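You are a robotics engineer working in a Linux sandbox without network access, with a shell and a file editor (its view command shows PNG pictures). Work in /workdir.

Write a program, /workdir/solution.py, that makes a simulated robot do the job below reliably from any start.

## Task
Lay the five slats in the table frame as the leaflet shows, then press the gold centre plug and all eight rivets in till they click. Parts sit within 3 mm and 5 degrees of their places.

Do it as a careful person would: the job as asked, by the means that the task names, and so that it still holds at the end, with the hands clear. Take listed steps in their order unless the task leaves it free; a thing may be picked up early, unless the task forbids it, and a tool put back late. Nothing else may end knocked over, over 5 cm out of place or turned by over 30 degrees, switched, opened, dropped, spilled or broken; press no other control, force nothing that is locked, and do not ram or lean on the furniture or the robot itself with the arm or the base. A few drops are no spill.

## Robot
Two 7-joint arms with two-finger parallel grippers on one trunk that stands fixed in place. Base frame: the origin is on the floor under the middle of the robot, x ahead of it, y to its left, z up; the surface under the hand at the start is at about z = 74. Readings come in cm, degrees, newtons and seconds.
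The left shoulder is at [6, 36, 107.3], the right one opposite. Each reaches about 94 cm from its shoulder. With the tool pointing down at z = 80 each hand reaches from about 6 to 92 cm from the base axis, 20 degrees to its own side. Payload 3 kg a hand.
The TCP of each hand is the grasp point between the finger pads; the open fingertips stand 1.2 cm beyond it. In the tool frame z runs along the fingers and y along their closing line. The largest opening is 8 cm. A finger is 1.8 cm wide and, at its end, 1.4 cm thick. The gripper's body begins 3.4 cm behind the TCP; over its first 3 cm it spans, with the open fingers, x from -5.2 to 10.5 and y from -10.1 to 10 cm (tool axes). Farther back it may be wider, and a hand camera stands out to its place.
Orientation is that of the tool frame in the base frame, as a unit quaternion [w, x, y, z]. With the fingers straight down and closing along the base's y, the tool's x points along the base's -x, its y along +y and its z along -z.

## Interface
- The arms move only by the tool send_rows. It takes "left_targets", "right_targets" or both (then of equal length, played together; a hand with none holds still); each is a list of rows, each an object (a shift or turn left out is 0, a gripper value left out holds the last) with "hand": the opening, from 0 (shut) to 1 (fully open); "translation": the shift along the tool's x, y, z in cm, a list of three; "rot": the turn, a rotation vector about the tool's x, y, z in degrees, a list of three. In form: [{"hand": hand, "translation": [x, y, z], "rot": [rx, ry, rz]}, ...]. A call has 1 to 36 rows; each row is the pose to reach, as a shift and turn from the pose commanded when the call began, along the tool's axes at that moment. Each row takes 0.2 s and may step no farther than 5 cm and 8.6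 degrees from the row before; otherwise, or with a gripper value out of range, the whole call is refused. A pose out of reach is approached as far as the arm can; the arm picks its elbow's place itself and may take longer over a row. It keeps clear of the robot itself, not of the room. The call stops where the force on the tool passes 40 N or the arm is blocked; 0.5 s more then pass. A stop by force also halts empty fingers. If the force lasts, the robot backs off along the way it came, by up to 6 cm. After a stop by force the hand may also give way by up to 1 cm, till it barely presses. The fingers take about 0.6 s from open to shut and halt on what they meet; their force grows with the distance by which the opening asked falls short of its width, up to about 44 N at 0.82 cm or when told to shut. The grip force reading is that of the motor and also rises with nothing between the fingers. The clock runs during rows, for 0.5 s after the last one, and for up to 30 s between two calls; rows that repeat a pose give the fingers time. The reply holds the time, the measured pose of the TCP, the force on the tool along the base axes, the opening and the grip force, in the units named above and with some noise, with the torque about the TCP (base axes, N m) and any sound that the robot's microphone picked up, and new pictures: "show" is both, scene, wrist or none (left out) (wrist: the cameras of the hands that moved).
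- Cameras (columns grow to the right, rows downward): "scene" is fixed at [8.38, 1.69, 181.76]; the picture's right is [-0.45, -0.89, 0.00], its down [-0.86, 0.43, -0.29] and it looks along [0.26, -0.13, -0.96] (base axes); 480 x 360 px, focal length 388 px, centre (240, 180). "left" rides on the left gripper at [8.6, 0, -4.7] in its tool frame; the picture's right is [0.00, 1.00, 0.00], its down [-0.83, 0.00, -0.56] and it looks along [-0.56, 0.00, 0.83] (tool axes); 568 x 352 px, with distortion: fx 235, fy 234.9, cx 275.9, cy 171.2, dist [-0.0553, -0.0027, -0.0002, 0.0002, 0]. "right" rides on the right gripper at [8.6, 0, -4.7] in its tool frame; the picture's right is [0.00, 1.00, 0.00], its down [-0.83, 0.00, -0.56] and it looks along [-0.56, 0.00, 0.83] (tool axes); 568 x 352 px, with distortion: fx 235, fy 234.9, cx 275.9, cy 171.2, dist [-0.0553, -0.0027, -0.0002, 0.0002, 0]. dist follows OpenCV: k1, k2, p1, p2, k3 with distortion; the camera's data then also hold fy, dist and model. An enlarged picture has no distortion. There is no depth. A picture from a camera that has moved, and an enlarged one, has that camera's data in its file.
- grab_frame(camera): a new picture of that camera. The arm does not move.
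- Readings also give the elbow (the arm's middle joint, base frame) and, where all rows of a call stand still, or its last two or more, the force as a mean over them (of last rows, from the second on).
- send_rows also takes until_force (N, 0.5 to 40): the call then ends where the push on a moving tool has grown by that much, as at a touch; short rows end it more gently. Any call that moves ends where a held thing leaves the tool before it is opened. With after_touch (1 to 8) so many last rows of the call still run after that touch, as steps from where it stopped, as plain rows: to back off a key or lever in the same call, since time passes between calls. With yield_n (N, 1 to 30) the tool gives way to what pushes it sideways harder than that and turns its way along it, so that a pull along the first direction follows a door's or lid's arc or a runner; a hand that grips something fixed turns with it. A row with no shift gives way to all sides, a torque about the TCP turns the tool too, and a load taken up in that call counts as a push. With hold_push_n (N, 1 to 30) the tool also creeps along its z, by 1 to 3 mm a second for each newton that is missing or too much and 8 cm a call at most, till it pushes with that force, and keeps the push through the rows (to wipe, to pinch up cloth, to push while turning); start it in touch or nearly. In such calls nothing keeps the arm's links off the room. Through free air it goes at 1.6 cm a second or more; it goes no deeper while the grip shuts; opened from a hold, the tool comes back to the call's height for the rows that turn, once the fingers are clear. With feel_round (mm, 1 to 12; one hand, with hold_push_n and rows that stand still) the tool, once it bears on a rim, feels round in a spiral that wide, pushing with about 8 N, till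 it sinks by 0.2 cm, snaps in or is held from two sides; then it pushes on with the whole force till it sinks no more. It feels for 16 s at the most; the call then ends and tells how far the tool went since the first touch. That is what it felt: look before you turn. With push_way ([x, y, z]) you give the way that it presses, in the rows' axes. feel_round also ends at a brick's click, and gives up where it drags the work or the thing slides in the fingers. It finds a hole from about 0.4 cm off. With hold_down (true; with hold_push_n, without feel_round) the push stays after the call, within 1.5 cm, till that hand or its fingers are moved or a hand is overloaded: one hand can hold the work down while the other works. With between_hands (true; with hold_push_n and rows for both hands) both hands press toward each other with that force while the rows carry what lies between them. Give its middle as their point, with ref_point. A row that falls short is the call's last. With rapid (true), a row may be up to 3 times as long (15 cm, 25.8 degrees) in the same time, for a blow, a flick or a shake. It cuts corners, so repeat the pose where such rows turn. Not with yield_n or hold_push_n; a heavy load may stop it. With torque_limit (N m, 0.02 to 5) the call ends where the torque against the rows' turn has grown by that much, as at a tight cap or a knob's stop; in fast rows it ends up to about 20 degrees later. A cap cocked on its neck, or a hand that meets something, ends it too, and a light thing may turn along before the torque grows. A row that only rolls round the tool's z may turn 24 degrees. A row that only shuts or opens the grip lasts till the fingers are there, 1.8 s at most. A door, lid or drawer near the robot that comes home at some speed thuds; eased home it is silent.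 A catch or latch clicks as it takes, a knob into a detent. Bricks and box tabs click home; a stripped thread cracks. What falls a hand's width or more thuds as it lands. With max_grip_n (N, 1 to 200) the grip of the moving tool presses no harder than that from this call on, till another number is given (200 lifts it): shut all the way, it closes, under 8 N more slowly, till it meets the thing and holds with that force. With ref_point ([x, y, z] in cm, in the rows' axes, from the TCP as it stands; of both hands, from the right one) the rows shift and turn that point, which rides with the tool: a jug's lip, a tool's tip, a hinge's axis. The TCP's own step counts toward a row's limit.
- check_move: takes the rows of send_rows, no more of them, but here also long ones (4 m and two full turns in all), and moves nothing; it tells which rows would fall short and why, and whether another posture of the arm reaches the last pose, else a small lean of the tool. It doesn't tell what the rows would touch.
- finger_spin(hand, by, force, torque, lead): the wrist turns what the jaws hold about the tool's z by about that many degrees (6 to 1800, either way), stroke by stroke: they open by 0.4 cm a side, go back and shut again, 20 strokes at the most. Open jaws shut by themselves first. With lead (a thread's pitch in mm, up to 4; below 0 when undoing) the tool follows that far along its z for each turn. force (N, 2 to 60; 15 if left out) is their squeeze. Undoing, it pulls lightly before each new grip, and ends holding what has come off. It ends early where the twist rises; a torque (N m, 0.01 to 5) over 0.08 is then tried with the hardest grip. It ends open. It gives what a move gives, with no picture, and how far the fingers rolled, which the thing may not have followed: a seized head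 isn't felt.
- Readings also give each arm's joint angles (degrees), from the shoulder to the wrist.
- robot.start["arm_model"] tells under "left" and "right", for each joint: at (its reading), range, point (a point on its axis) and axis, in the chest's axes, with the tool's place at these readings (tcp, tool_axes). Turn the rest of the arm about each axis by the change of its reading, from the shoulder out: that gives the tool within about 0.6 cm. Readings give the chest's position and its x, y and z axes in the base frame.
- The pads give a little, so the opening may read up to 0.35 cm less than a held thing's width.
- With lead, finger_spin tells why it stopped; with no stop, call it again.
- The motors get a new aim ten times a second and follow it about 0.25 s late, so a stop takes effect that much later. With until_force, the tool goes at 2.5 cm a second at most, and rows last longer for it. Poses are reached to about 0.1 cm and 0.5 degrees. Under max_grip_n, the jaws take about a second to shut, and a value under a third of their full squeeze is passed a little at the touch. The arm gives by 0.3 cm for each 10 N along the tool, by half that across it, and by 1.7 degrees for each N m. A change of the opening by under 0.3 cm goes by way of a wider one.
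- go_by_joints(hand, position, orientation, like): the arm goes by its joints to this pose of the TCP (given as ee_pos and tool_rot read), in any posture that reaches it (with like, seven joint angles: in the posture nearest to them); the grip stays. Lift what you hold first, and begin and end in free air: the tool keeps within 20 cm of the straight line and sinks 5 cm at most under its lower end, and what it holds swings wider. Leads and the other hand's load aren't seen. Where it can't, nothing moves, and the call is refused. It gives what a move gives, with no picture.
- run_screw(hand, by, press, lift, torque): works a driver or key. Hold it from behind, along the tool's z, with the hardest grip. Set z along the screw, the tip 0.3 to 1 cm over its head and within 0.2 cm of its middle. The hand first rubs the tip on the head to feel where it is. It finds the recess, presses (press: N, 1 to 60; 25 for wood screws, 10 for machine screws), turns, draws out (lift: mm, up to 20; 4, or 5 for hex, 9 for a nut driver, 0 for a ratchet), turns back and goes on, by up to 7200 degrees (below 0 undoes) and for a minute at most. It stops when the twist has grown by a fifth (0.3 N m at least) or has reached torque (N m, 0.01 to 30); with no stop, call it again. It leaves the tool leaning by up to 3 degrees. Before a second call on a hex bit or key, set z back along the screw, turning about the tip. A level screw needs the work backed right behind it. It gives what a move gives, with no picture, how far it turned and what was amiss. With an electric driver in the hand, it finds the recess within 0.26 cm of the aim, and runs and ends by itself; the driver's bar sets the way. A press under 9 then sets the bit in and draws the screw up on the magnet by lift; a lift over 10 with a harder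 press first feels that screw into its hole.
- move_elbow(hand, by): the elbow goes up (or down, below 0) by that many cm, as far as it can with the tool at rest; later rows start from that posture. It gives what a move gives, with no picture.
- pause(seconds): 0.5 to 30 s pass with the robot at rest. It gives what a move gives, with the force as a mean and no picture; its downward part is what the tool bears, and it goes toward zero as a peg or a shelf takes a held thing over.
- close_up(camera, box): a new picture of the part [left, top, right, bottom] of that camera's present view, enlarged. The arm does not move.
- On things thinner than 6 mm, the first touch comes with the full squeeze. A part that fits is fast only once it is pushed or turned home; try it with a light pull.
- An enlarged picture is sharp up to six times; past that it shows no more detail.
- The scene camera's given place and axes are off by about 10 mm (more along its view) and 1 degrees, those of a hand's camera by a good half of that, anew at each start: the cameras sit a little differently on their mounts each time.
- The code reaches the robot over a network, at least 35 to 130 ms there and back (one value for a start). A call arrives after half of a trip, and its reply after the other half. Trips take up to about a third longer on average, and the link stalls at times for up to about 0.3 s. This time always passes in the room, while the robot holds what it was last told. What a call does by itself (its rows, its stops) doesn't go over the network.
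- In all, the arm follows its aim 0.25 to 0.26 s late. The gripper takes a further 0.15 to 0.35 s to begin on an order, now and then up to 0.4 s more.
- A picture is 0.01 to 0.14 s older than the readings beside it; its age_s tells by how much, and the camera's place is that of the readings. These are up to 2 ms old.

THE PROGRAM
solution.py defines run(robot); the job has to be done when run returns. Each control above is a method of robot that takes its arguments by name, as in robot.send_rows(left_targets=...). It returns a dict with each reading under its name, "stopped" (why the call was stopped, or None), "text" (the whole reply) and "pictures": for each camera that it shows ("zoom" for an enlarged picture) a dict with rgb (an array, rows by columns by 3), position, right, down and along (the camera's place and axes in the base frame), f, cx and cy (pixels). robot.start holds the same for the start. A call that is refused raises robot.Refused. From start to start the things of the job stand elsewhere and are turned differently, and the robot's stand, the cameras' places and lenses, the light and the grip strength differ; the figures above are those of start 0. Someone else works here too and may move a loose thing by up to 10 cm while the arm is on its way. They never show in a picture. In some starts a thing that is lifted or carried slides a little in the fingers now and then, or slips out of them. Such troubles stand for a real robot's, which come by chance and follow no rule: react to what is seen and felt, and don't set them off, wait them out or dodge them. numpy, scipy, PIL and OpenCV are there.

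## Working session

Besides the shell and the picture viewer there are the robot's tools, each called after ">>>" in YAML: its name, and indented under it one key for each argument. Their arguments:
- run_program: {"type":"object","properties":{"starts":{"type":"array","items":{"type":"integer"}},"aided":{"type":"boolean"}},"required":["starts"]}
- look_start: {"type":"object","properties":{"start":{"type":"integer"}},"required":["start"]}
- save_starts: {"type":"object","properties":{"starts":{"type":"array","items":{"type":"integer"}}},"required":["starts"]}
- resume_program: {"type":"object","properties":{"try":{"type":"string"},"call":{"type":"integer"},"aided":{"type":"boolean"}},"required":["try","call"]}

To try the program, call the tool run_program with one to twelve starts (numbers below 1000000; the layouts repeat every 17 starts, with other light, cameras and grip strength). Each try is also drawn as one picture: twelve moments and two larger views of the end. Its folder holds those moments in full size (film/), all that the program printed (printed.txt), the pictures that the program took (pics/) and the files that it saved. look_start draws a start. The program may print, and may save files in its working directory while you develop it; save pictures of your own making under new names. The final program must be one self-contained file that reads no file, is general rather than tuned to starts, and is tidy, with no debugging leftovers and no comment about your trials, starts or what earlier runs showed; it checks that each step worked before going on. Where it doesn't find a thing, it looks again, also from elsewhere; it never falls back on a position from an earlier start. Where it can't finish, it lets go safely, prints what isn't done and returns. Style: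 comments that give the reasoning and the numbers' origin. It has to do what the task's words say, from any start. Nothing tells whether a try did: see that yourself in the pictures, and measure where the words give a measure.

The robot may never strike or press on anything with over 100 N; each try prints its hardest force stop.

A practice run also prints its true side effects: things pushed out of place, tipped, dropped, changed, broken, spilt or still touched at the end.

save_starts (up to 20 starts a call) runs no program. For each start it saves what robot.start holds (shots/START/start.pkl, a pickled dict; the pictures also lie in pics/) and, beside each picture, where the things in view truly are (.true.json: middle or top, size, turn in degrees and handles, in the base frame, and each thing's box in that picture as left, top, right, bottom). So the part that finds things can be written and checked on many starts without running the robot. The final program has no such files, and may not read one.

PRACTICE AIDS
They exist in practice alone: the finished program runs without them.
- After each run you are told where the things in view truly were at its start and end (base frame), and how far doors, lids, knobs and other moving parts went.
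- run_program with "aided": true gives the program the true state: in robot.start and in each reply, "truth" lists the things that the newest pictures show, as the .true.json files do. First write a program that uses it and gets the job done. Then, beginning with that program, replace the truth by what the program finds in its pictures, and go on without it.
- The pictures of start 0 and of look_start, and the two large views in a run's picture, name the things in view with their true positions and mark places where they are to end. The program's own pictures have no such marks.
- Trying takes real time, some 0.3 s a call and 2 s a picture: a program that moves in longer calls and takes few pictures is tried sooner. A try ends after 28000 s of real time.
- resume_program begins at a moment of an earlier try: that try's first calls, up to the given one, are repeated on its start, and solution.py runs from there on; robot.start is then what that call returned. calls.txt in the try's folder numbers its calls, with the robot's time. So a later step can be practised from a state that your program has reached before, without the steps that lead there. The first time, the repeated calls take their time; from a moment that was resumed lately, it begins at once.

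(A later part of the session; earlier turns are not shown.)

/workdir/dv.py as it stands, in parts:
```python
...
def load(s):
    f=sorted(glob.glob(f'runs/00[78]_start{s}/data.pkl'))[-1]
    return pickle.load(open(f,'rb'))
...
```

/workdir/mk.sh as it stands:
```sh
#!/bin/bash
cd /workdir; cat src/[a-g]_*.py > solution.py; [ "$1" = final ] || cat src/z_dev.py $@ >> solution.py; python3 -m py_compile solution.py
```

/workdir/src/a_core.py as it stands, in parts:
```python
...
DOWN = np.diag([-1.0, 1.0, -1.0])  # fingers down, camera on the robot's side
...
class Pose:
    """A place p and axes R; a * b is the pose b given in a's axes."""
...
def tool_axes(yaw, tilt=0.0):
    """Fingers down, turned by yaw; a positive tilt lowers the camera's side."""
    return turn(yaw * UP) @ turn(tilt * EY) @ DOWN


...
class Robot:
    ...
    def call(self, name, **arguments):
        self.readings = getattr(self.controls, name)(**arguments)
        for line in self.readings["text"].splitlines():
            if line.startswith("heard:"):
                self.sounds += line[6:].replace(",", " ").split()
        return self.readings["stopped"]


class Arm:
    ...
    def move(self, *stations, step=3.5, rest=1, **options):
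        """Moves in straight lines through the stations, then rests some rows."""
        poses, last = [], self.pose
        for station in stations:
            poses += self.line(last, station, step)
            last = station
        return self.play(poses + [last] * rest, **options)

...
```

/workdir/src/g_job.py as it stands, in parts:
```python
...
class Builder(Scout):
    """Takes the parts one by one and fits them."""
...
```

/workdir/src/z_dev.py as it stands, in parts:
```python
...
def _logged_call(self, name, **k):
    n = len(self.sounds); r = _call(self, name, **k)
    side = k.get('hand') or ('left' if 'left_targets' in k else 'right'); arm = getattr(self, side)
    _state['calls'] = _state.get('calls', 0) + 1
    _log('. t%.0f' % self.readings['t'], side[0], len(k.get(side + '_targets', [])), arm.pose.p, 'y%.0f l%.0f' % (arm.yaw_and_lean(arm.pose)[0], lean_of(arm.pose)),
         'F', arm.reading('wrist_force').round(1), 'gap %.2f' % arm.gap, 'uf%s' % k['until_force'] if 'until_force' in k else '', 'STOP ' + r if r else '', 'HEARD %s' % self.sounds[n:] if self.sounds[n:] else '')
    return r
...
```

>>> run_program:
  starts: [0,2]
  aided: true

```text
start 0: the program ran to its end; ended at 46 s after 32 calls; force stops 0; side effects: none; picture: runs/009_start0/film.png
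truly, at the start (base frame, cm): long teak slat middle [46.0, 12.2, 75.8], turned -90.0 degrees; middling teak slat middle [46.0, 19.2, 75.8], turned 90.0 degrees; middling teak slat middle [46.0, -28.2, 75.8], turned -90.0 degrees; short teak slat middle [46.0, 26.2, 75.8], turned 90.0 degrees; short teak slat middle [53.4, -34.5, 75.8], turned 94.0 degrees; black push rivet middle [46.7, 39.1, 75.5], turned 43.0 degrees; black push rivet middle [40.5, 36.1, 75.5], turned -97.0 degrees; black push rivet middle [53.1, 36.1, 75.5], turned -168.0 degrees; black push rivet middle [42.6, -49.6, 76.6], turned -180.0 degrees; black push rivet middle [62.4, -26.4, 76.6], turned -19.0 degrees; black push rivet middle [56.9, -42.5, 76.6], turned -175.0 degrees; black push rivet middle [41.4, -55.4, 75.5], turned 125.0 degrees; gold centre plug middle [29.3, -38.1, 76.6], turned 131.0 degrees; table leaflet middle [77.3, -1.9, 87.3], turned -84.0 degrees; side table frame middle [46.0, -8.0, 77.1], turned -90.0 degrees; table job board middle [46.0, -8.0, 75.7], turned -90.0 degrees
truly, at the end (base frame, cm): long teak slat middle [46.0, 12.2, 75.8], turned -90.0 degrees; middling teak slat middle [46.0, 19.2, 75.8], turned 90.0 degrees; middling teak slat middle [46.0, -28.2, 75.8], turned -90.0 degrees; short teak slat middle [46.0, 26.2, 75.8], turned 90.0 degrees; short teak slat middle [53.4, -34.5, 75.8], turned 94.0 degrees; black push rivet middle [30.4, 28.5, 76.6], turned 110.0 degrees; black push rivet middle [46.7, 39.1, 75.5], turned 43.0 degrees; black push rivet middle [40.5, 36.1, 75.5], turned -97.0 degrees; black push rivet middle [53.1, 36.1, 75.5], turned -168.0 degrees; black push rivet middle [42.6, -49.6, 76.6], turned -180.0 degrees; black push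 rivet middle [62.4, -26.4, 76.6], turned -19.0 degrees; black push rivet middle [56.9, -42.5, 76.6], turned -175.0 degrees; black push rivet middle [41.4, -55.4, 75.5], turned 125.0 degrees; gold centre plug middle [29.3, -38.1, 76.6], turned 131.0 degrees; side table frame middle [46.0, -8.0, 77.1], turned -90.0 degrees; table job board middle [46.0, -8.0, 75.7], turned -90.0 degrees
gave up: stopped in row 8 (left hand): the arm was blocked (forearm on something outside); the commanded pose is now the measured one
pictures 10 calls 22 snaps 0 other sounds []

start 2: the program ran to its end; ended at 301 s after 177 calls; force stops 0; side effects: none; picture: runs/009_start2/film.png
truly, at the start (base frame, cm): long teak slat middle [61.0, 22.2, 75.8], turned -90.0 degrees; middling teak slat middle [61.0, 29.2, 75.8], turned 90.0 degrees; middling teak slat middle [61.0, -18.2, 75.8], turned -90.0 degrees; short teak slat middle [61.0, 36.2, 75.8], turned 90.0 degrees; short teak slat middle [61.0, -25.2, 75.8], turned -90.0 degrees; black push rivet middle [71.0, 48.3, 75.5], turned -157.0 degrees; black push rivet middle [61.2, 49.3, 75.5], turned 65.0 degrees; black push rivet middle [77.8, 31.4, 76.6], turned -85.0 degrees; black push rivet middle [53.7, 50.2, 75.5], turned 110.0 degrees; black push rivet middle [77.5, -36.2, 76.6], turned -46.0 degrees; black push rivet middle [47.3, -23.9, 76.6], turned -174.0 degrees; black push rivet middle [63.6, -41.8, 75.5], turned -87.0 degrees; black push rivet middle [54.2, -37.4, 76.6], turned 60.0 degrees; gold centre plug middle [46.0, -27.7, 76.6], turned -175.0 degrees; side table frame middle [61.0, 2.0, 77.1], turned -90.0 degrees; table job board middle [61.0, 2.0, 75.7], turned -90.0 degrees
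truly, at the end (base frame, cm): long teak slat middle [60.9, 1.9, 79.2], turned -90.0 degrees; middling teak slat middle [61.1, 7.5, 79.2], turned 90.0 degrees; middling teak slat middle [60.9, -3.5, 79.2], turned -90.0 degrees; short teak slat middle [61.0, 36.2, 75.8], turned 90.0 degrees; short teak slat middle [61.0, -25.3, 75.8], turned -89.0 degrees; black push rivet middle [71.0, 48.3, 75.5], turned -157.0 degrees; black push rivet middle [61.2, 49.3, 75.5], turned 65.0 degrees; black push rivet middle [77.8, 31.4, 76.6], turned -85.0 degrees; black push rivet middle [53.7, 50.2, 75.5], turned 110.0 degrees; black push rivet middle [77.5, -36.2, 76.6], turned -46.0 degrees; black push rivet middle [47.3, -23.9, 76.6], turned -174.0 degrees; black push rivet middle [63.6, -41.8, 75.5], turned -87.0 degrees; black push rivet middle [54.2, -37.4, 76.6], turned 60.0 degrees; gold centre plug middle [46.0, -27.7, 76.6], turned -175.0 degrees; side table frame middle [61.0, 2.0, 77.1], turned -90.0 degrees; table job board middle [61.0, 2.0, 75.7], turned -90.0 degrees
trying again: stopped in row 7 (right hand): the held thing left the tool; the commanded pose is now the measured one
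gave up: stopped in row 7 (right hand): the held thing left the tool; the commanded pose is now the measured one
pictures 42 calls 135 snaps 0 other sounds []
```

```bash
cd /workdir && cat runs/009_start0/log.txt | cut -c1-200; tail -5 runs/009_start0/calls.txt | cut -c1-300; echo; grep -v '^ *\. t' runs/009_start2/log.txt | cut -c1-170 | grep -v picture
```

```text
> find_bench
 . t2 r 6 [ 47.84 -40.04 108.1 ] y0 l0 F [ 0.5 -0.3 -0.2] gap 7.99   
 . t4 l 7 [ 49.98  11.94 111.95] y-0 l15 F [ 0.1  0.3 -0.5] gap 8.02   
 # picture 0 f226
 > calibrate_camera left
  . t5 l 1 [ 49.98  11.95 111.95] y-0 l15 F [ 0.7 -0.3  0.2] gap 8.02   
  . t9 l 14 [ 45.18 -12.5   91.77] y30 l15 F [-0.3  0.  -0.3] gap 8.02   
  # picture 1 f349
  . t10 l 1 [ 45.18 -12.49  91.77] y30 l15 F [ 0.1 -0.6 -0.1] gap 8.02   
  . t12 l 10 [38.43 -8.25 89.27] y0 l20 F [-0.3 -0.5  0.1] gap 8.02   
  # picture 2 f352
  . t13 l 1 [38.43 -8.25 89.27] y0 l20 F [ 0.5 -0.4  0.2] gap 8.02   
  . t17 l 13 [43.9  -6.45 92.18] y-59 l6 F [-0.1 -0.4  0.7] gap 8.02   
  # picture 3 f271
  . t18 l 1 [43.9  -6.45 92.19] y-59 l6 F [0.  0.1 0.4] gap 8.02   
  . t20 l 10 [ 49.15 -11.66  93.68] y-29 l35 F [-0.7 -0.9  1.1] gap 8.02   
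  # picture 4 f337
  . t21 l 1 [ 49.15 -11.66  93.69] y-29 l35 F [ 0.3 -0.1  0.2] gap 8.02   
  . t24 l 10 [ 39.01  -4.37 106.99] y-30 l10 F [ 0.6 -0.9  1.1] gap 8.02   
  # picture 5 f457
  ~ fit 0 calibrate_camera [v1, v2, v3, v4, v5] n 600 share 0.91 d [0. 0. 0.] [0. 0. 0.]
 < calibrate_camera None P[45.99 -7.96 78.48] y-0.0 l0.0 wb [1.01 1.   1.  ] cpu 1.8
 > scan left [50.01 24.04 75.08] [26, 30] 0
  . t26 l 1 [ 39.01  -4.37 106.98] y-30 l10 F [ 0.7  0.5 -0.3] gap 8.02   
  . t29 l 11 [ 38.88  17.28 104.29] y-0 l20 F [ 0.9  0.7 -0.1] gap 8.02   
  # picture 6 f232
  . t30 l 1 [ 38.87  17.28 104.29] y-0 l20 F [0.4 0.3 0.2] gap 8.02   
  . t32 l 11 [ 40.65  32.91 101.42] y-45 l0 F [0.1 0.6 0. ] gap 8.02   
  # picture 7 f230
  . t34 l 1 [ 40.65  32.91 101.42] y-45 l0 F [ 0.1  0.7 -0.5] gap 8.02   
  . t36 l 10 [ 57.39  27.19 104.5 ] y-15 l25 F [-0.2  0.5  0. ] gap 8.02   
  # picture 8 f218
  . t38 l 1 [ 57.39  27.19 104.51] y-15 l25 F [-0.5 -0.2 -0.5] gap 8.02   
  . t41 l 15 [41.59  8.89 98.57] y60 l10 F [ 0.1 -0.3  0.2] gap 8.02   
  # picture 9 f240
  . t42 l 1 [41.59  8.89 98.57] y60 l10 F [-0.3 -1.   0.3] gap 8.02   
  . t46 l 13 [ 35.72  23.66 100.5 ] y25 l3 F [-0.6  0.7 -0.9] gap 8.02  STOP stopped in row 8 (left hand): the arm was blocked (forearm on something outside); the commanded pose is now the measured on
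  !! scan stopped in row 8 (left hand): the arm was blocked (forearm on something outside); the commanded pose is now the measured one
 !! find_bench stopped in row 8 (left hand): the arm was blocked (forearm on something outside); the commanded pose is now the measured one
gave up: stopped in row 8 (left hand): the arm was blocked (forearm on something outside); the commanded pose is now the measured one
28 37.5 s send_rows
29 41.2 s send_rows
30 41.3 s close_up
31 42.5 s send_rows
32 45.6 s send_rows

> find_bench
 > calibrate_camera left
  ~ fit 0 calibrate_camera [v1, v2, v3, v4, v5] n 600 share 0.92 d [0. 0. 0.] [0. 0. 0.]
 < calibrate_camera None P[60.99  2.01 78.43] y-0.1 l0.0 wb [0.95 1.   1.07] cpu 2.0
 > scan left [65.04 34.01 75.03] [26, 30] 0
  ~ fit 1 find_leaflet [v6, v7, v8, v9, v10] n 256 share 0.52 d [ 0.06 -0.53  0.  ] [ 0.    0.   -1.54]
 < scan None P[95.11  3.03 73.93] y4.4 l0.0
      <long slat P[60.99 22.22 76.4 ] y-0.1 l0.1 q0.97 f0>
      <middling slat P[60.98 29.24 76.42] y-0.0 l1.7 q0.94 f0>
      <short slat P[61.02 36.26 76.4 ] y-0.1 l2.8 q0.89 f0>
      <rivet P[61.21 49.31 76.57] y-0.0 l1.4 q0.95 f0>
      <rivet P[53.74 50.24 76.52] y-0.0 l0.8 q0.92 f0>
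      <rivet P[77.78 31.36 77.64] y0.0 l1.2 q0.90 f0>
      <rivet P[71.05 48.31 76.54] y0.0 l1.9 q0.88 f0> cpu 19.4
 > calibrate_camera right
  ~ fit 2 calibrate_camera [v11, v12, v13, v14, v15] n 600 share 0.91 d [0. 0. 0.] [0. 0. 0.]
 < calibrate_camera None P[60.98  2.01 78.49] y0.1 l0.0 wb [0.93 1.   1.06] cpu 2.6
 > scan right [ 64.93 -29.99  75.03] [26, 30] 0
 < scan None P[95.11  3.03 73.93] y4.4 l0.0
      <long slat P[60.99 22.22 76.4 ] y-0.1 l0.1 q0.97 f0>
      <middling slat P[60.98 29.24 76.42] y-0.0 l1.7 q0.94 f0>
      <short slat P[61.02 36.26 76.4 ] y-0.1 l2.8 q0.89 f0>
      <rivet P[61.21 49.31 76.57] y-0.0 l1.4 q0.95 f0>
      <rivet P[53.74 50.24 76.52] y-0.0 l0.8 q0.92 f0>
      <rivet P[77.78 31.36 77.64] y0.0 l1.2 q0.90 f0>
      <rivet P[71.05 48.31 76.54] y0.0 l1.9 q0.88 f0>
      <middling slat P[ 60.97 -18.18  76.46] y-179.9 l0.7 q0.97 f0>
      <short slat P[ 60.99 -25.17  76.45] y-179.9 l0.2 q0.94 f0>
      <plug P[ 45.97 -27.7   77.71] y0.0 l0.7 q0.84 f0>
      <rivet P[ 47.29 -23.9   77.67] y-0.0 l0.2 q0.95 f0>
      <rivet P[ 54.21 -37.39  77.64] y-0.0 l0.2 q0.95 f0>
      <rivet P[ 77.49 -36.14  77.68] y0.0 l0.9 q0.90 f0>
      <rivet P[ 63.62 -41.76  76.5 ] y-0.0 l0.9 q0.85 f0> cpu 14.8
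> fit_next long slat
 > measure left long slat P[60.99 22.22 76.4 ] y-0.1 l0.1
  > track_frame [v21, v22] [arr]
   ~ fit 3 track_frame [v21, v22] n 448 share 0.92 d [-0.05  0.02  0.  ] [ 0.    0.   -0.12]
  < track_frame True P[60.93  2.03 78.49] y-0.0 l0.0 cpu 0.2
 < measure <long slat P[61.   22.21 76.39] y-0.1 l0.5 q1.00 f0>  cpu 1.2
 > choose_grip <long slat P[61.   22.21 76.39] y-0.1 l0.5 q0.97 f1> .
 < choose_grip [left, Grip(P[0.  0.  0.7] y180.0 l0.0 open 4.6 c0.5)]  cpu 0.2
 > pick left <long slat P[61.   22.21 76.39] y-0.1 l0.5 q0.97 f1> Grip(P[0.  0.  0.7] y180.0 l0.0 open 4.6 c0.5)
  ~ fit 4 pick [v23] n 221 share 0.96 d [0. 0. 0.] [-0.    0.   -0.02]
 > lay_slat left
  > hover left 2.60
   > measure_held left v24
    ~ fit 5 measure_held [v24] n 187 share 0.82 d [-0.1  -0.01 -0.01] [-0.07 -0.08 -0.05]
    ~ fit 6 measure_held [v24] n 187 share 0.81 d [-0.11 -0.01 -0.01] [-0.01 -0.07 -0.04]
   < measure_held None P[-0.09  0.    0.63] y-180.0 l0.0 axis [0.01 0.01] cpu 0.1
   > track_frame [v24] [arr]
    ~ fit 7 track_frame [v24] n 200 share 0.77 d [ 0.03 -0.08  0.  ] [ 0.    0.   -0.08]
   < track_frame True P[60.96  1.95 78.49] y-0.1 l0.0 cpu 0.1
  < hover [Place[0.  0.  1.4], P[60.96  1.95 79.89] y-0.1 l0.0, 0.00]  cpu 0.4
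  > measure left long slat P[60.96  1.95 79.89] y-0.1 l0.0
   > track_frame [v25, v26] [arr]
    ~ fit 8 track_frame [v25, v26] n 758 share 0.92 d [0.02 0.06 0.  ] [0.   0.   0.01]
   < track_frame True P[60.98  2.02 78.49] y-0.1 l0.0 cpu 0.2
  < measure <long slat P[60.89  1.97 79.77] y0.0 l1.9 q0.93 f0>  cpu 1.0
> fit_next middling slat
 > measure left middling slat P[60.98 29.24 76.42] y-0.0 l1.7
  > track_frame [v27, v28] [arr]
   ~ fit 9 track_frame [v27, v28] n 30 share 1.00 d [-0.    0.07  0.  ] [0.   0.   0.25]
   ~ fit 10 track_frame [v27, v28] n 268 share 0.88 d [-0.04 -0.06  0.  ] [ 0.    0.   -0.03]
  < track_frame True P[60.94  2.03 78.49] y0.1 l0.0 cpu 0.2
 < measure <middling slat P[60.99 29.22 76.44] y-0.1 l0.7 q0.99 f0>  cpu 1.1
 > choose_grip <middling slat P[60.99 29.22 76.44] y-0.1 l0.7 q0.94 f1> .
 < choose_grip [left, Grip(P[0.  0.  0.7] y180.0 l0.0 open 5.6 c0.0)]  cpu 0.2
 > pick left <middling slat P[60.99 29.22 76.44] y-0.1 l0.7 q0.94 f1> Grip(P[0.  0.  0.7] y180.0 l0.0 open 5.6 c0.0)
  ~ fit 11 pick [v29] n 209 share 1.00 d [-0.02 -0.01 -0.  ] [-0.    0.   -0.01]
 > lay_slat left
  > hover left 2.60
   > measure_held left v30
    ~ fit 12 measure_held [v30] n 155 share 0.99 d [ 0.02 -0.03  0.33] [-0.01 -0.05 -0.01]
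    ~ fit 13 measure_held [v30] n 156 share 0.99 d [ 0.02 -0.03  0.33] [ 0.01 -0.02 -0.03]
   < measure_held None P[0.07 0.01 1.03] y-179.9 l0.2 axis [0.15 0.02] cpu 0.1
   > track_frame [v30] [arr]
    ~ fit 14 track_frame [v30] n 56 share 0.86 d [-0.15  0.08  0.  ] [ 0.    0.   -0.09]
    ~ fit 15 track_frame [v30] n 143 share 0.72 d [ 0.14 -0.13  0.  ] [ 0.    0.   -0.01]
   < track_frame True P[60.93  1.98 78.49] y-0.0 l0.0 cpu 0.1
  < hover [Place[0.  5.5 1.4], P[60.93  7.48 79.89] y-0.0 l0.0, 0.00]  cpu 0.4
  > measure left middling slat P[60.93  7.48 79.89] y-0.0 l0.0
   > track_frame [v31, v32] [arr]
    ~ fit 16 track_frame [v31, v32] n 254 share 0.78 d [0.04 0.03 0.  ] [ 0.    0.   -0.35]
    ~ fit 17 track_frame [v31, v32] n 591 share 0.82 d [0.   0.03 0.  ] [0.   0.   0.04]
   < track_frame True P[60.97  2.05 78.49] y-0.3 l0.0 cpu 0.2
  < measure <middling slat P[61.06  7.51 79.84] y-0.2 l1.5 q0.96 f0>  cpu 1.0
> fit_next middling slat
 > measure right middling slat P[ 60.97 -18.18  76.46] y-179.9 l0.7
  > track_frame [v33, v34] [arr]
   ~ fit 18 track_frame [v33, v34] n 137 share 0.75 d [ 0.   -0.05  0.  ] [ 0.    0.   -0.09]
   ~ fit 19 track_frame [v33, v34] n 373 share 0.86 d [0.04 0.01 0.  ] [0.   0.   0.08]
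  < track_frame True P[61.01  2.01 78.49] y-0.3 l0.0 cpu 0.2
 < measure <middling slat P[ 61.01 -18.2   76.48] y-179.9 l0.0 q1.00 f0>  cpu 1.2
 > choose_grip <middling slat P[ 61.01 -18.2   76.48] y-179.9 l0.0 q0.97 f1> .
 < choose_grip [right, Grip(P[0.  0.  0.7] y-0.0 l0.0 open 4.6 c0.5)]  cpu 0.3
 > pick right <middling slat P[ 61.01 -18.2   76.48] y-179.9 l0.0 q0.97 f1> Grip(P[0.  0.  0.7] y-0.0 l0.0 open 4.6 c0.5)
  ~ fit 20 pick [v35] n 214 share 1.00 d [-0.01  0.    0.  ] [ 0.   -0.    0.01]
 > lay_slat right
  > hover right 2.60
   > measure_held right v36
    ~ fit 21 measure_held [v36] n 159 share 1.00 d [-0.   -0.04 -0.  ] [0.02 0.04 0.03]
    ~ fit 22 measure_held [v36] n 159 share 1.00 d [-0.   -0.04 -0.01] [0.   0.04 0.03]
   < measure_held None P[ 0.06 -0.01  0.66] y-0.1 l0.2 axis [-0.08 -0.2 ] cpu 0.1
   > track_frame [v36] [arr]
    ~ fit 23 track_frame [v36] n 128 share 0.67 d [-0.12  0.02  0.  ] [0.   0.   0.67]
    ~ fit 24 track_frame [v36] n 132 share 0.63 d [ 0.07 -0.01  0.  ] [ 0.    0.   -0.02]
   < track_frame True P[60.96  2.02 78.49] y0.3 l0.0 cpu 0.1
  < hover [Place[ 0.  -5.5  1.4], P[60.99 -3.48 79.89] y-179.7 l0.0, 0.00]  cpu 0.4
  > measure right middling slat P[60.99 -3.48 79.89] y-179.7 l0.0
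   > track_frame [v37, v38] [arr]
    ~ fit 25 track_frame [v37, v38] n 465 share 0.85 d [0.04 0.04 0.  ] [ 0.    0.   -0.34]
    ~ fit 26 track_frame [v37, v38] n 461 share 0.91 d [-0.   -0.03  0.  ] [0.   0.   0.02]
   < track_frame True P[61.    2.03 78.49] y0.0 l0.0 cpu 0.2
  < measure <middling slat P[60.95 -3.52 79.84] y179.9 l0.5 q0.97 f0>  cpu 1.1
> fit_next short slat
 > measure right short slat P[ 60.99 -25.17  76.45] y-179.9 l0.2
  > track_frame [v39, v40] [arr]
   ~ fit 27 track_frame [v39, v40] n 22 share 1.00 d [0.   0.03 0.  ] [ 0.    0.   -0.13]
   ~ fit 28 track_frame [v39, v40] n 81 share 0.93 d [ 0.01 -0.03  0.  ] [0. 0. 0.]
  < track_frame True P[61.01  2.03 78.49] y-0.1 l0.0 cpu 0.2
 < measure <short slat P[ 61.01 -25.19  76.46] y-179.9 l0.0 q1.00 f0>  cpu 1.0
 > choose_grip <short slat P[ 61.01 -25.19  76.46] y-179.9 l0.0 q0.94 f1> .
 < choose_grip [right, Grip(P[0.  0.  0.7] y-0.0 l0.0 open 5.6 c0.0)]  cpu 0.3
 > pick right <short slat P[ 61.01 -25.19  76.46] y-179.9 l0.0 q0.94 f1> Grip(P[0.  0.  0.7] y-0.0 l0.0 open 5.6 c0.0)
  ~ fit 29 pick [v41] n 194 share 1.00 d [-0.    0.02 -0.  ] [-0.    0.    0.02]
  !! pick stopped in row 7 (right hand): the held thing left the tool; the commanded pose is now the measured one
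 !! fit_next stopped in row 7 (right hand): the held thing left the tool; the commanded pose is now the measured one
trying again: stopped in row 7 (right hand): the held thing left the tool; the commanded pose is now the measured one
gave up: stopped in row 7 (right hand): the held thing left the tool; the commanded pose is now the measured one
```

View /workdir/runs/009_start0/film.png

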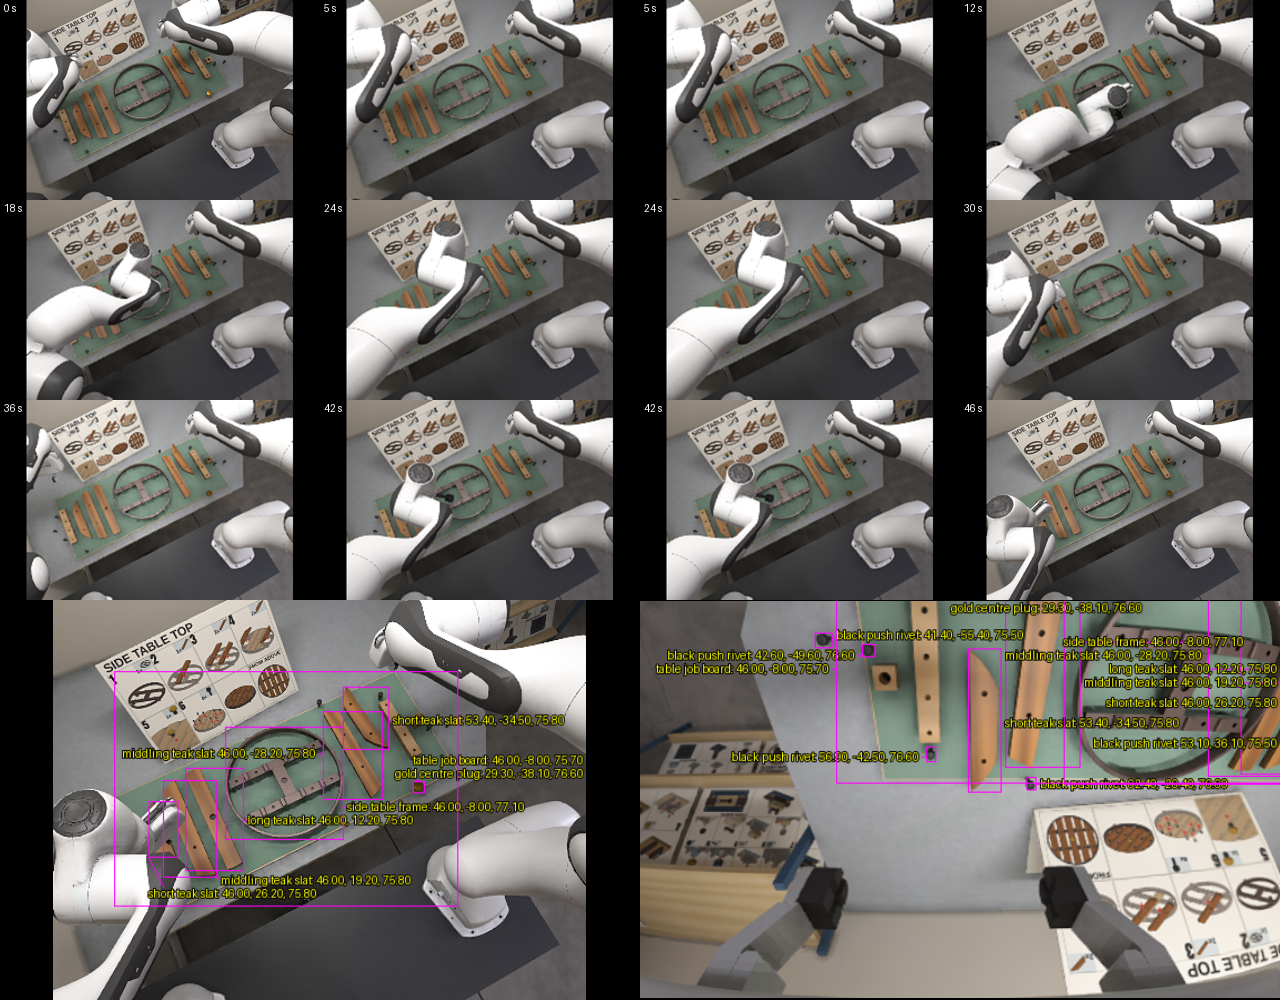

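```bash
cd /workdir && awk '/> pick/,/> lay_slat|!! pick/' runs/009_start2/log.txt | cut -c1-150; awk '/< hover/,/> measure/' runs/009_start2/log.txt | cut -c1-150; cat runs/009_start2/printed.txt | head; python3 -c "
import pickle
s=pickle.load(open('shots/0/start.pkl','rb')); print(s['arm_model']['left'])"
```

```text
 > pick left <long slat P[61.   22.21 76.39] y-0.1 l0.5 q0.97 f1> Grip(P[0.  0.  0.7] y180.0 l0.0 open 4.6 c0.5)
  . t140 l 1 [56.46 22.81 94.07] y-15 l5 F [ 0.8 -0.4 -0.1] gap 7.99   
  . t142 l 8 [60.76 22.13 81.26] y-0 l0 F [-0.7  0.1 -0.8] gap 4.61   
  # picture 23 f194
  ~ fit 4 pick [v23] n 221 share 0.96 d [0. 0. 0.] [-0.    0.   -0.02]
  . t143 l 2 [61.05 22.07 80.04] y0 l1 F [-0.4 -0.2  0.1] gap 4.61   
  . t144 l 2 [61.06 22.22 80.09] y0 l0 F [-0.1 -0.4  0.3] gap 4.61   
  . t145 l 2 [61.07 22.22 80.09] y-0 l0 F [ 0.5 -0.6  0.4] gap 4.61   
  . t149 l 13 [60.98 22.42 77.01] y0 l1 F [0.9 0.5 0.7] gap 4.61 uf4  
  . t150 l 2 [60.96 22.2  77.12] y0 l1 F [-0.2 -0.2  0.1] gap 4.61   
  . t151 l 2 [61.04 22.24 77.15] y-0 l1 F [0.3 0.9 0.5] gap 4.61   
  . t152 l 2 [60.96 22.13 77.02] y-0 l1 F [ 0.5 -1.  -0.4] gap 4.61   
  . t154 l 5 [61.01 22.19 77.03] y0 l1 F [ 0.5 -0.3  0.8] gap 3.97   
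  . t156 l 7 [61.05 22.22 79.81] y0 l0 F [-0.4  0.2 -0.6] gap 3.97   
 > lay_slat left
 > pick left <middling slat P[60.99 29.22 76.44] y-0.1 l0.7 q0.94 f1> Grip(P[0.  0.  0.7] y180.0 l0.0 open 5.6 c0.0)
  . t187 l 1 [56.18 29.37 94.2 ] y-15 l6 F [-0.1  0.1 -0.2] gap 7.97   
  . t190 l 8 [61.28 29.22 81.06] y0 l0 F [-0.7 -0.1 -0.1] gap 5.56   
  # picture 29 f196
  ~ fit 11 pick [v29] n 209 share 1.00 d [-0.02 -0.01 -0.  ] [-0.    0.   -0.01]
  . t191 l 2 [60.95 29.2  80.23] y-0 l1 F [-0.5  0.5  1.3] gap 5.56   
  . t192 l 2 [60.95 29.2  80.12] y-0 l1 F [ 0.3 -0.4 -0.2] gap 5.56   
  . t193 l 2 [60.95 29.2  80.12] y-0 l1 F [ 0.5  0.7 -0.4] gap 5.56   
  . t196 l 12 [60.98 29.22 77.25] y-0 l1 F [0.  0.7 0.2] gap 5.56 uf4  
  . t197 l 2 [60.9  29.24 77.15] y0 l1 F [-0.4  1.1 -0.2] gap 5.56   
  . t198 l 2 [60.98 29.15 77.13] y-0 l1 F [-0.5 -0.3 -0.5] gap 5.56   
  . t200 l 5 [61.04 29.16 77.14] y-0 l1 F [0.6 0.2 0. ] gap 3.91   
  . t202 l 7 [60.94 29.28 79.81] y-0 l1 F [ 0.7  0.2 -0.3] gap 3.91   
 > lay_slat left
 > pick right <middling slat P[ 61.01 -18.2   76.48] y-179.9 l0.0 q0.97 f1> Grip(P[0.  0.  0.7] y-0.0 l0.0 open 4.6 c0.5)
  . t238 r 1 [ 57.15 -18.98  93.26] y15 l5 F [0.1 0.1 0.1] gap 8.00   
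  . t240 r 8 [ 61.18 -18.26  81.29] y0 l0 F [ 0.5 -0.6  0.1] gap 4.61   
  # picture 35 f208
  ~ fit 20 pick [v35] n 214 share 1.00 d [-0.01  0.    0.  ] [ 0.   -0.    0.01]
  . t242 r 2 [ 60.77 -18.27  80.27] y-0 l0 F [-0.7 -1.2 -0.4] gap 4.61   
  . t243 r 2 [ 60.96 -18.21  80.14] y-0 l0 F [-0.4  0.8 -0.1] gap 4.61   
  . t244 r 2 [ 60.95 -18.22  80.13] y0 l0 F [-0.6 -0.3  0.3] gap 4.61   
  . t247 r 12 [ 61.22 -18.22  77.2 ] y0 l0 F [ 0.3 -0.9  0.6] gap 4.61 uf4  
  . t248 r 2 [ 60.95 -18.13  77.21] y0 l0 F [ 0.  -0.5  0.3] gap 4.61   
  . t249 r 2 [ 60.97 -18.18  77.18] y0 l1 F [-0.1 -0.6 -0.5] gap 4.61   
  . t250 r 2 [ 61.08 -18.25  77.14] y0 l0 F [ 0.3 -0.5 -0.2] gap 4.61   
  . t252 r 5 [ 61.07 -18.23  77.15] y0 l0 F [0.8 0.9 0.8] gap 3.94   
  . t254 r 7 [ 60.99 -18.36  79.74] y-0 l0 F [-0.5 -0.3 -0.8] gap 3.94   
 > lay_slat right
 > pick right <short slat P[ 61.01 -25.19  76.46] y-179.9 l0.0 q0.94 f1> Grip(P[0.  0.  0.7] y-0.0 l0.0 open 5.6 c0.0)
  . t286 r 1 [ 56.75 -25.82  93.18] y15 l5 F [ 0.7  0.1 -0.6] gap 7.98   
  . t288 r 8 [ 61.14 -25.4   81.28] y0 l0 F [-0.2  0.3 -0.6] gap 5.62   
  # picture 41 f224
  ~ fit 29 pick [v41] n 194 share 1.00 d [-0.    0.02 -0.  ] [-0.    0.    0.02]
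  . t289 r 2 [ 60.96 -25.13  80.14] y0 l0 F [ 0.5 -0.7 -0.1] gap 5.62   
  . t290 r 2 [ 61.01 -25.13  80.1 ] y0 l0 F [-0.2 -1.2  0.1] gap 5.62   
  . t292 r 2 [ 61.01 -25.13  80.1 ] y0 l0 F [-0.4 -0.1  0.4] gap 5.62   
  . t295 r 12 [ 60.93 -25.18  77.11] y0 l0 F [-0.1 -1.4 -0.9] gap 5.62 uf4  
  . t296 r 2 [ 61.02 -25.24  77.2 ] y0 l0 F [ 0.4  0.  -0.4] gap 5.62   
  . t298 r 5 [ 61.05 -25.26  77.19] y0 l0 F [-0.3 -0.3 -0.2] gap 3.91   
  . t301 r 7 [ 61.06 -25.17  79.84] y0 l0 F [-0.3 -0.5  0. ] gap 0.00  STOP stopped in row 7 (right hand): the held thing left the tool; the commanded
  !! pick stopped in row 7 (right hand): the held thing left the tool; the commanded pose is now the measured one
  < hover [Place[0.  0.  1.4], P[60.96  1.95 79.89] y-0.1 l0.0, 0.00]  cpu 0.4
  . t161 l 2 [60.91  1.9  81.73] y0 l0 F [ 0.3  0.7 -0.4] gap 3.97   
  . t162 l 2 [60.84  1.93 81.74] y0 l0 F [-0.8  0.8 -1.4] gap 3.97   
  . t163 l 2 [60.83  1.94 81.69] y-0 l0 F [ 0.3 -0.4 -0.9] gap 3.97   
  . t165 l 10 [60.9   1.97 80.43] y0 l0 F [ 0.4 -0.1  0.3] gap 3.97 uf4  
  . t167 l 4 [60.9   1.97 80.44] y0 l0 F [-0.4 -0.1 -0.3] gap 4.47   
  . t169 l 6 [60.83  2.01 82.97] y0 l0 F [ 0.  -0.7  0. ] gap 4.47   
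  > measure left long slat P[60.96  1.95 79.89] y-0.1 l0.0
  < hover [Place[0.  5.5 1.4], P[60.93  7.48 79.89] y-0.0 l0.0, 0.00]  cpu 0.4
  . t207 l 2 [61.01  7.45 82.43] y-0 l0 F [ 0.4  0.8 -1. ] gap 3.91   
  . t208 l 2 [61.01  7.45 82.41] y0 l0 F [ 0.2 -0.9 -1. ] gap 3.91   
  . t209 l 2 [60.97  7.34 82.35] y-0 l0 F [-0.2 -0.5 -0.7] gap 3.91   
  . t212 l 10 [61.13  7.51 81.17] y-0 l0 F [ 0.   0.7 -0.4] gap 3.91 uf4  
  . t213 l 4 [61.14  7.51 81.14] y-0 l0 F [1.1 0.  0. ] gap 4.54   
  . t215 l 6 [61.1   7.49 83.69] y-0 l0 F [-0.5  0.1 -0.7] gap 4.54   
  > measure left middling slat P[60.93  7.48 79.89] y-0.0 l0.0
  < hover [Place[ 0.  -5.5  1.4], P[60.99 -3.48 79.89] y-179.7 l0.0, 0.00]  cpu 0.4
  . t258 r 2 [61.06 -3.52 82.49] y0 l1 F [ 0.2 -0.2 -1.5] gap 3.94   
  . t259 r 2 [60.96 -3.38 82.42] y0 l0 F [ 0.5 -0.4 -0.6] gap 3.94   
  . t261 r 2 [61.03 -3.46 82.37] y0 l0 F [-0.1  0.1 -0.9] gap 3.94   
  . t263 r 10 [60.94 -3.37 81.26] y-0 l0 F [-0.8  1.5 -0.3] gap 3.94 uf4  
  . t265 r 4 [60.94 -3.37 81.26] y-0 l0 F [-0.4  0.1  0.1] gap 4.53   
  . t267 r 6 [60.89 -3.35 83.8 ] y-0 l0 F [-0.6  0.4  0.5] gap 4.53   
  > measure right middling slat P[60.99 -3.48 79.89] y-179.7 l0.0
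trying again: stopped in row 7 (right hand): the held thing left the tool; the commanded pose is now the measured one
gave up: stopped in row 7 (right hand): the held thing left the tool; the commanded pose is now the measured one
pictures 42 calls 135 snaps 0 other sounds []
{'at': [12.84, -0.97, 4.49, 125.97, 0.09, 55.0, 17.29], 'range': [[-164.0, 164.0], [-99.0, 99.0], [-164.0, 164.0], [6.0, 174.0], [-164.0, 164.0], [-33.0, 179.0], [-209.0, 119.0]], 'point': [[6.0, 36.0, 0.0], [6.0, 36.0, 0.0], [5.48, 36.12, 31.6], [13.35, 33.66, 31.74], [47.9, 22.91, 16.47], [47.9, 22.91, 16.47], [56.31, 20.29, 5.77]], 'axis': [[0.0, 0.0, -1.0], [0.2221, 0.975, 0.0], [0.0166, -0.0038, -0.9999], [0.2978, 0.9546, 0.0013], [-0.7822, 0.2432, 0.5736], [0.2969, 0.9549, 0.0001], [0.0, -0.0001, 1.0]], 'slides': [False, False, False, False, False, False, False], 'tcp': [56.31, 20.3, -4.23], 'tool_axes': [[-1.0, -0.0004, 0.0], [-0.0004, 1.0, 0.0001], [0.0, 0.0001, -1.0]]}
```

View /workdir/runs/009_start0/film/11_46s.png

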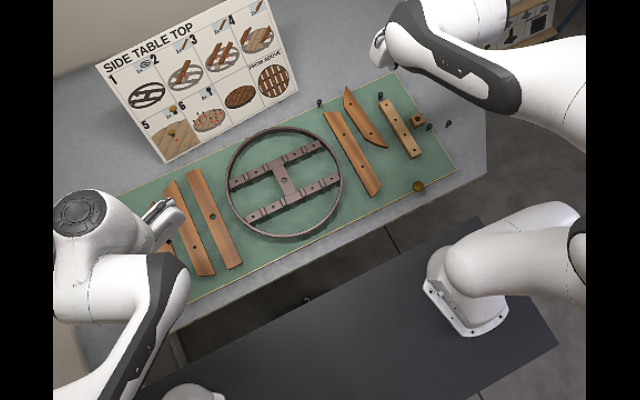

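```bash
cd /workdir && grep left runs/007_start0/log.txt | cut -c1-140 | head -30; sed -i "s/'gap %.2f' % arm.gap,/'gap %.2f' % arm.gap, 'el', arm.reading('elbow').round(), 'q', arm.reading('joint angles').round().astype(int),/" src/z_dev.py
cat > x1.py <<'E'
def run(controls):
    b = Builder(controls); L = b.robot.left; R=b.robot.right
    def rows(arm,rs,**k):
        b.robot.call('send_rows', **{arm.side+'_targets':[{'translation':list(map(float,r))} for r in rs]}, **k)
    for arm,p in ((L,[50,0,84]),(R,[66,-8,84])):
        arm.move(Pose([p[0],p[1],100],DOWN),Pose(p,DOWN))
        print('still'); 
        for i in range(3): rows(arm,[[0,0,0]]*2)
        print('updown')
        for i in range(4): rows(arm,[[0,0,-.5],[0,0,-1],[0,0,-1],[0,0,-.5],[0,0,0],[0,0,0]])
        print('small x')
        for i in range(6): rows(arm,[[-.05,0,0]]*2)
        for i in range(6): rows(arm,[[.05,0,0]]*2)
        print('small y')
        for i in range(6): rows(arm,[[0,.05,0]]*2)
        for i in range(6): rows(arm,[[0,-.05,0]]*2)
        print('up')
        rows(arm,[[0,0,-1],[0,0,-2],[0,0,-3],[0,0,-3]])
        print('down')
        for i in range(6): rows(arm,[[0,0,.25],[0,0,.5],[0,0,.5]])
        print('up')
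        rows(arm,[[0,0,-1],[0,0,-2],[0,0,-3],[0,0,-3]])
        print('down uf')
        for i in range(6): rows(arm,[[0,0,.1*k] for k in (1,2,3,4,5,5)],until_force=4)
        arm.move(Pose([50,arm.sign*36,106],DOWN))
    print('near')
    L.move(Pose([41.59,8.89,98.57],tool_axes(60,0)))
    for s in np.linspace(0,1,9)[1:]:
        if L.move(Pose(np.array([41.59,8.89,98.57])*(1-s)+s*np.array([35.7,23.7,100.5]),tool_axes(60-35*s,0)),step=1): break
E
./mk.sh x1.py
```

```text
grep: runs/007_start0/log.txt: No such file or directory
```

>>> run_program:
  starts: [0]
  aided: true

```text
start 0: the program ran to its end; ended at 139 s after 103 calls; force stops 0; side effects: none; picture: runs/010_start0/film.png
truly, at the start (base frame, cm): long teak slat middle [46.0, 12.2, 75.8], turned -90.0 degrees; middling teak slat middle [46.0, 19.2, 75.8], turned 90.0 degrees; middling teak slat middle [46.0, -28.2, 75.8], turned -90.0 degrees; short teak slat middle [46.0, 26.2, 75.8], turned 90.0 degrees; short teak slat middle [53.4, -34.5, 75.8], turned 94.0 degrees; black push rivet middle [46.7, 39.1, 75.5], turned 43.0 degrees; black push rivet middle [40.5, 36.1, 75.5], turned -97.0 degrees; black push rivet middle [53.1, 36.1, 75.5], turned -168.0 degrees; black push rivet middle [42.6, -49.6, 76.6], turned -180.0 degrees; black push rivet middle [62.4, -26.4, 76.6], turned -19.0 degrees; black push rivet middle [56.9, -42.5, 76.6], turned -175.0 degrees; black push rivet middle [41.4, -55.4, 75.5], turned 125.0 degrees; gold centre plug middle [29.3, -38.1, 76.6], turned 131.0 degrees; table leaflet middle [77.3, -1.9, 87.3], turned -84.0 degrees; side table frame middle [46.0, -8.0, 77.1], turned -90.0 degrees; table job board middle [46.0, -8.0,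 75.7], turned -90.0 degrees
truly, at the end (base frame, cm): long teak slat middle [46.0, 12.2, 75.8], turned -90.0 degrees; middling teak slat middle [46.0, 19.2, 75.8], turned 90.0 degrees; middling teak slat middle [46.0, -28.2, 75.8], turned -90.0 degrees; short teak slat middle [46.0, 26.2, 75.8], turned 90.0 degrees; short teak slat middle [53.4, -34.5, 75.8], turned 94.0 degrees; black push rivet middle [46.7, 39.1, 75.5], turned 43.0 degrees; black push rivet middle [40.5, 36.1, 75.5], turned -97.0 degrees; black push rivet middle [53.1, 36.1, 75.5], turned -168.0 degrees; black push rivet middle [42.6, -49.6, 76.6], turned -180.0 degrees; black push rivet middle [62.4, -26.4, 76.6], turned -19.0 degrees; black push rivet middle [56.9, -42.5, 76.6], turned -175.0 degrees; black push rivet middle [41.4, -55.4, 75.5], turned 125.0 degrees; gold centre plug middle [29.3, -38.1, 76.6], turned 131.0 degrees; side table frame middle [46.0, -8.0, 77.1], turned -90.0 degrees; table job board middle [46.0, -8.0, 75.7], turned -90.0 degrees
```

```bash
cd /workdir && cat runs/010_start0/log.txt | sed -e '1,/^near/ s/ F .*//' | cut -c1-200 | awk '{printf "%s%s", $0, (/^\./ && length($0)<70 ? " |" : "\n")}' | sed -e 's/\. t[0-9]* [lr] [0-9]* //g' -e 's/y-\?0 l[01]//g'
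```

```text
[50.08 -0.02 83.96]  |still
[50.08 -0.01 83.97]  |[50.08 -0.01 83.97]  |[50.08 -0.01 83.97]  |updown
[50.   -0.05 83.99]  |[50.03 -0.06 83.92]  |[50.07  0.03 83.95]  |[50.05  0.03 84.06]  |small x
[50.06  0.04 83.95]  |[50.09 -0.04 83.98]  |[50.09 -0.04 83.98]  |[50.21  0.01 83.97]  |[50.21  0.   83.97]  |[50.21  0.   83.97]  |[50.21  0.   83.97]  |[50.11  0.06 84.  ]  |[50.11  0.06 83.99]  |[50.01 -0.02 84.01]  |[50.01 -0.02 84.  ]  |[50.01 -0.02 84.  ]  |small y
[50.01 -0.02 84.  ]  |[49.97  0.14 83.99]  |[50.    0.24 83.99]  |[50.    0.24 83.99]  |[50.04  0.31 83.98]  |[50.04  0.3  83.99]  |[50.04  0.3  83.98]  |[49.99  0.22 83.97]  |[50.06  0.09 83.94]  |[50.06  0.09 83.96]  |[50.06  0.1  83.95]  |[50.01  0.01 83.98]  |up
[49.96  0.02 86.96]  |down
[50.   -0.01 86.45]  |[50.07 -0.03 85.94]  |[50.06 -0.05 85.41]  |[49.96 -0.02 84.96]  |[49.96 -0.   84.5 ]  |[49.96 -0.01 83.96]  |up
[49.89  0.03 87.  ]  |down uf
[49.95  0.02 86.46]  |[49.99 -0.05 85.95]  |[50.   -0.05 85.47]  |[50.01  0.02 84.89]  |[50.04  0.04 84.49]  |[50.05  0.02 84.02]  |[ 49.97  35.85 106.02]  |[66.07 -7.94 83.9 ]  |still
[66.07 -7.94 83.92]  |[66.07 -7.94 83.92]  |[66.07 -7.94 83.92]  |updown
[66.03 -8.01 83.91]  |[65.96 -8.01 83.94]  |[65.96 -8.02 84.  ]  |[65.95 -8.01 83.95]  |small x
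[65.96 -8.01 83.98]  |[66.05 -8.05 83.97]  |[66.05 -8.05 83.98]  |[66.19 -8.01 83.96]  |[66.19 -8.01 83.97]  |[66.27 -8.08 83.97]  |[66.27 -8.07 83.98]  |[66.15 -8.11 84.  ]  |[66.15 -8.12 83.98]  |[66.06 -8.04 83.99]  |[66.06 -8.05 83.98]  |[65.97 -8.01 83.97]  |small y
[65.97 -8.01 83.96]  |[66.03 -7.92 83.95]  |[65.96 -7.8  83.99]  |[65.96 -7.8  83.99]  |[65.96 -7.8  83.99]  |[66.03 -7.69 83.96]  |[66.03 -7.69 83.97]  |[66.09 -7.75 83.98]  |[66.07 -7.83 83.97]  |[66.02 -7.93 84.07]  |[66.02 -7.93 84.05]  |[65.98 -8.01 84.08]  |up
[66.03 -8.05 86.99]  |down
[66.09 -7.98 86.47]  |[66.1  -7.98 86.02]  |[66.05 -8.07 85.48]  |[66.03 -8.08 85.01]  |[65.96 -8.04 84.56]  |[65.96 -8.04 84.05]  |up
[66.  -8.2 87. ]  |down uf
[65.98 -8.01 86.52]  |[66.04 -8.05 86.02]  |[66.02 -8.07 85.49]  |[66.03 -8.05 85.04]  |[66.   -7.99 84.52]  |[65.99 -8.01 84.05]  |[ 49.89 -36.01 105.93]  |near
[41.56  8.9  98.42] y60 l0 F [-0.8  0.2 -0.4] gap 8.02 el [  6.  32. 140.] q [  9 -11  28 144   7  47  92]   
[40.89 10.85 98.83] y56 l0 F [ 0.4  0.  -0.1] gap 8.02 el [  4.  33. 140.] q [ 10 -15  26 147   9  46  85]   
[40.08 12.56 99.02] y51 l0 F [-0.1  0.4  0.1] gap 8.02 el [  2.  33. 140.] q [ 11 -18  24 149  10  48  79]   
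[39.39 14.56 99.37] y47 l0 F [0.1 0.5 0.8] gap 8.02 el [  1.  34. 140.] q [ 12 -21  22 152  10  48  72]   
[38.61 16.28 99.67] y42 l0 F [0.2 0.6 0.3] gap 8.02 el [ -1.  34. 139.] q [ 12 -25  19 155  11  49  65]   
[37.99 18.11 99.69] y38 l0 F [0.7 0.3 0.1] gap 8.02 el [ -2.  35. 139.] q [ 13 -27  17 157  10  50  60]   
[ 37.07  20.04 100.05] y34 l0 F [-1.  -0.2  0. ] gap 8.02 el [ -4.  36. 139.] q [ 13 -31  15 160  10  51  54]   
[ 36.43  21.75 100.15] y29 l0 F [ 1.2 -0.3 -1. ] gap 8.02 el [ -5.  37. 138.] q [ 14 -34  12 162   9  52  48]   
[ 35.68  23.81 100.57] y25 l0 F [ 0.6 -0.3  0.6] gap 8.02 el [ -7.  38. 137.] q [ 14 -37  10 163   7  54  42]   
```

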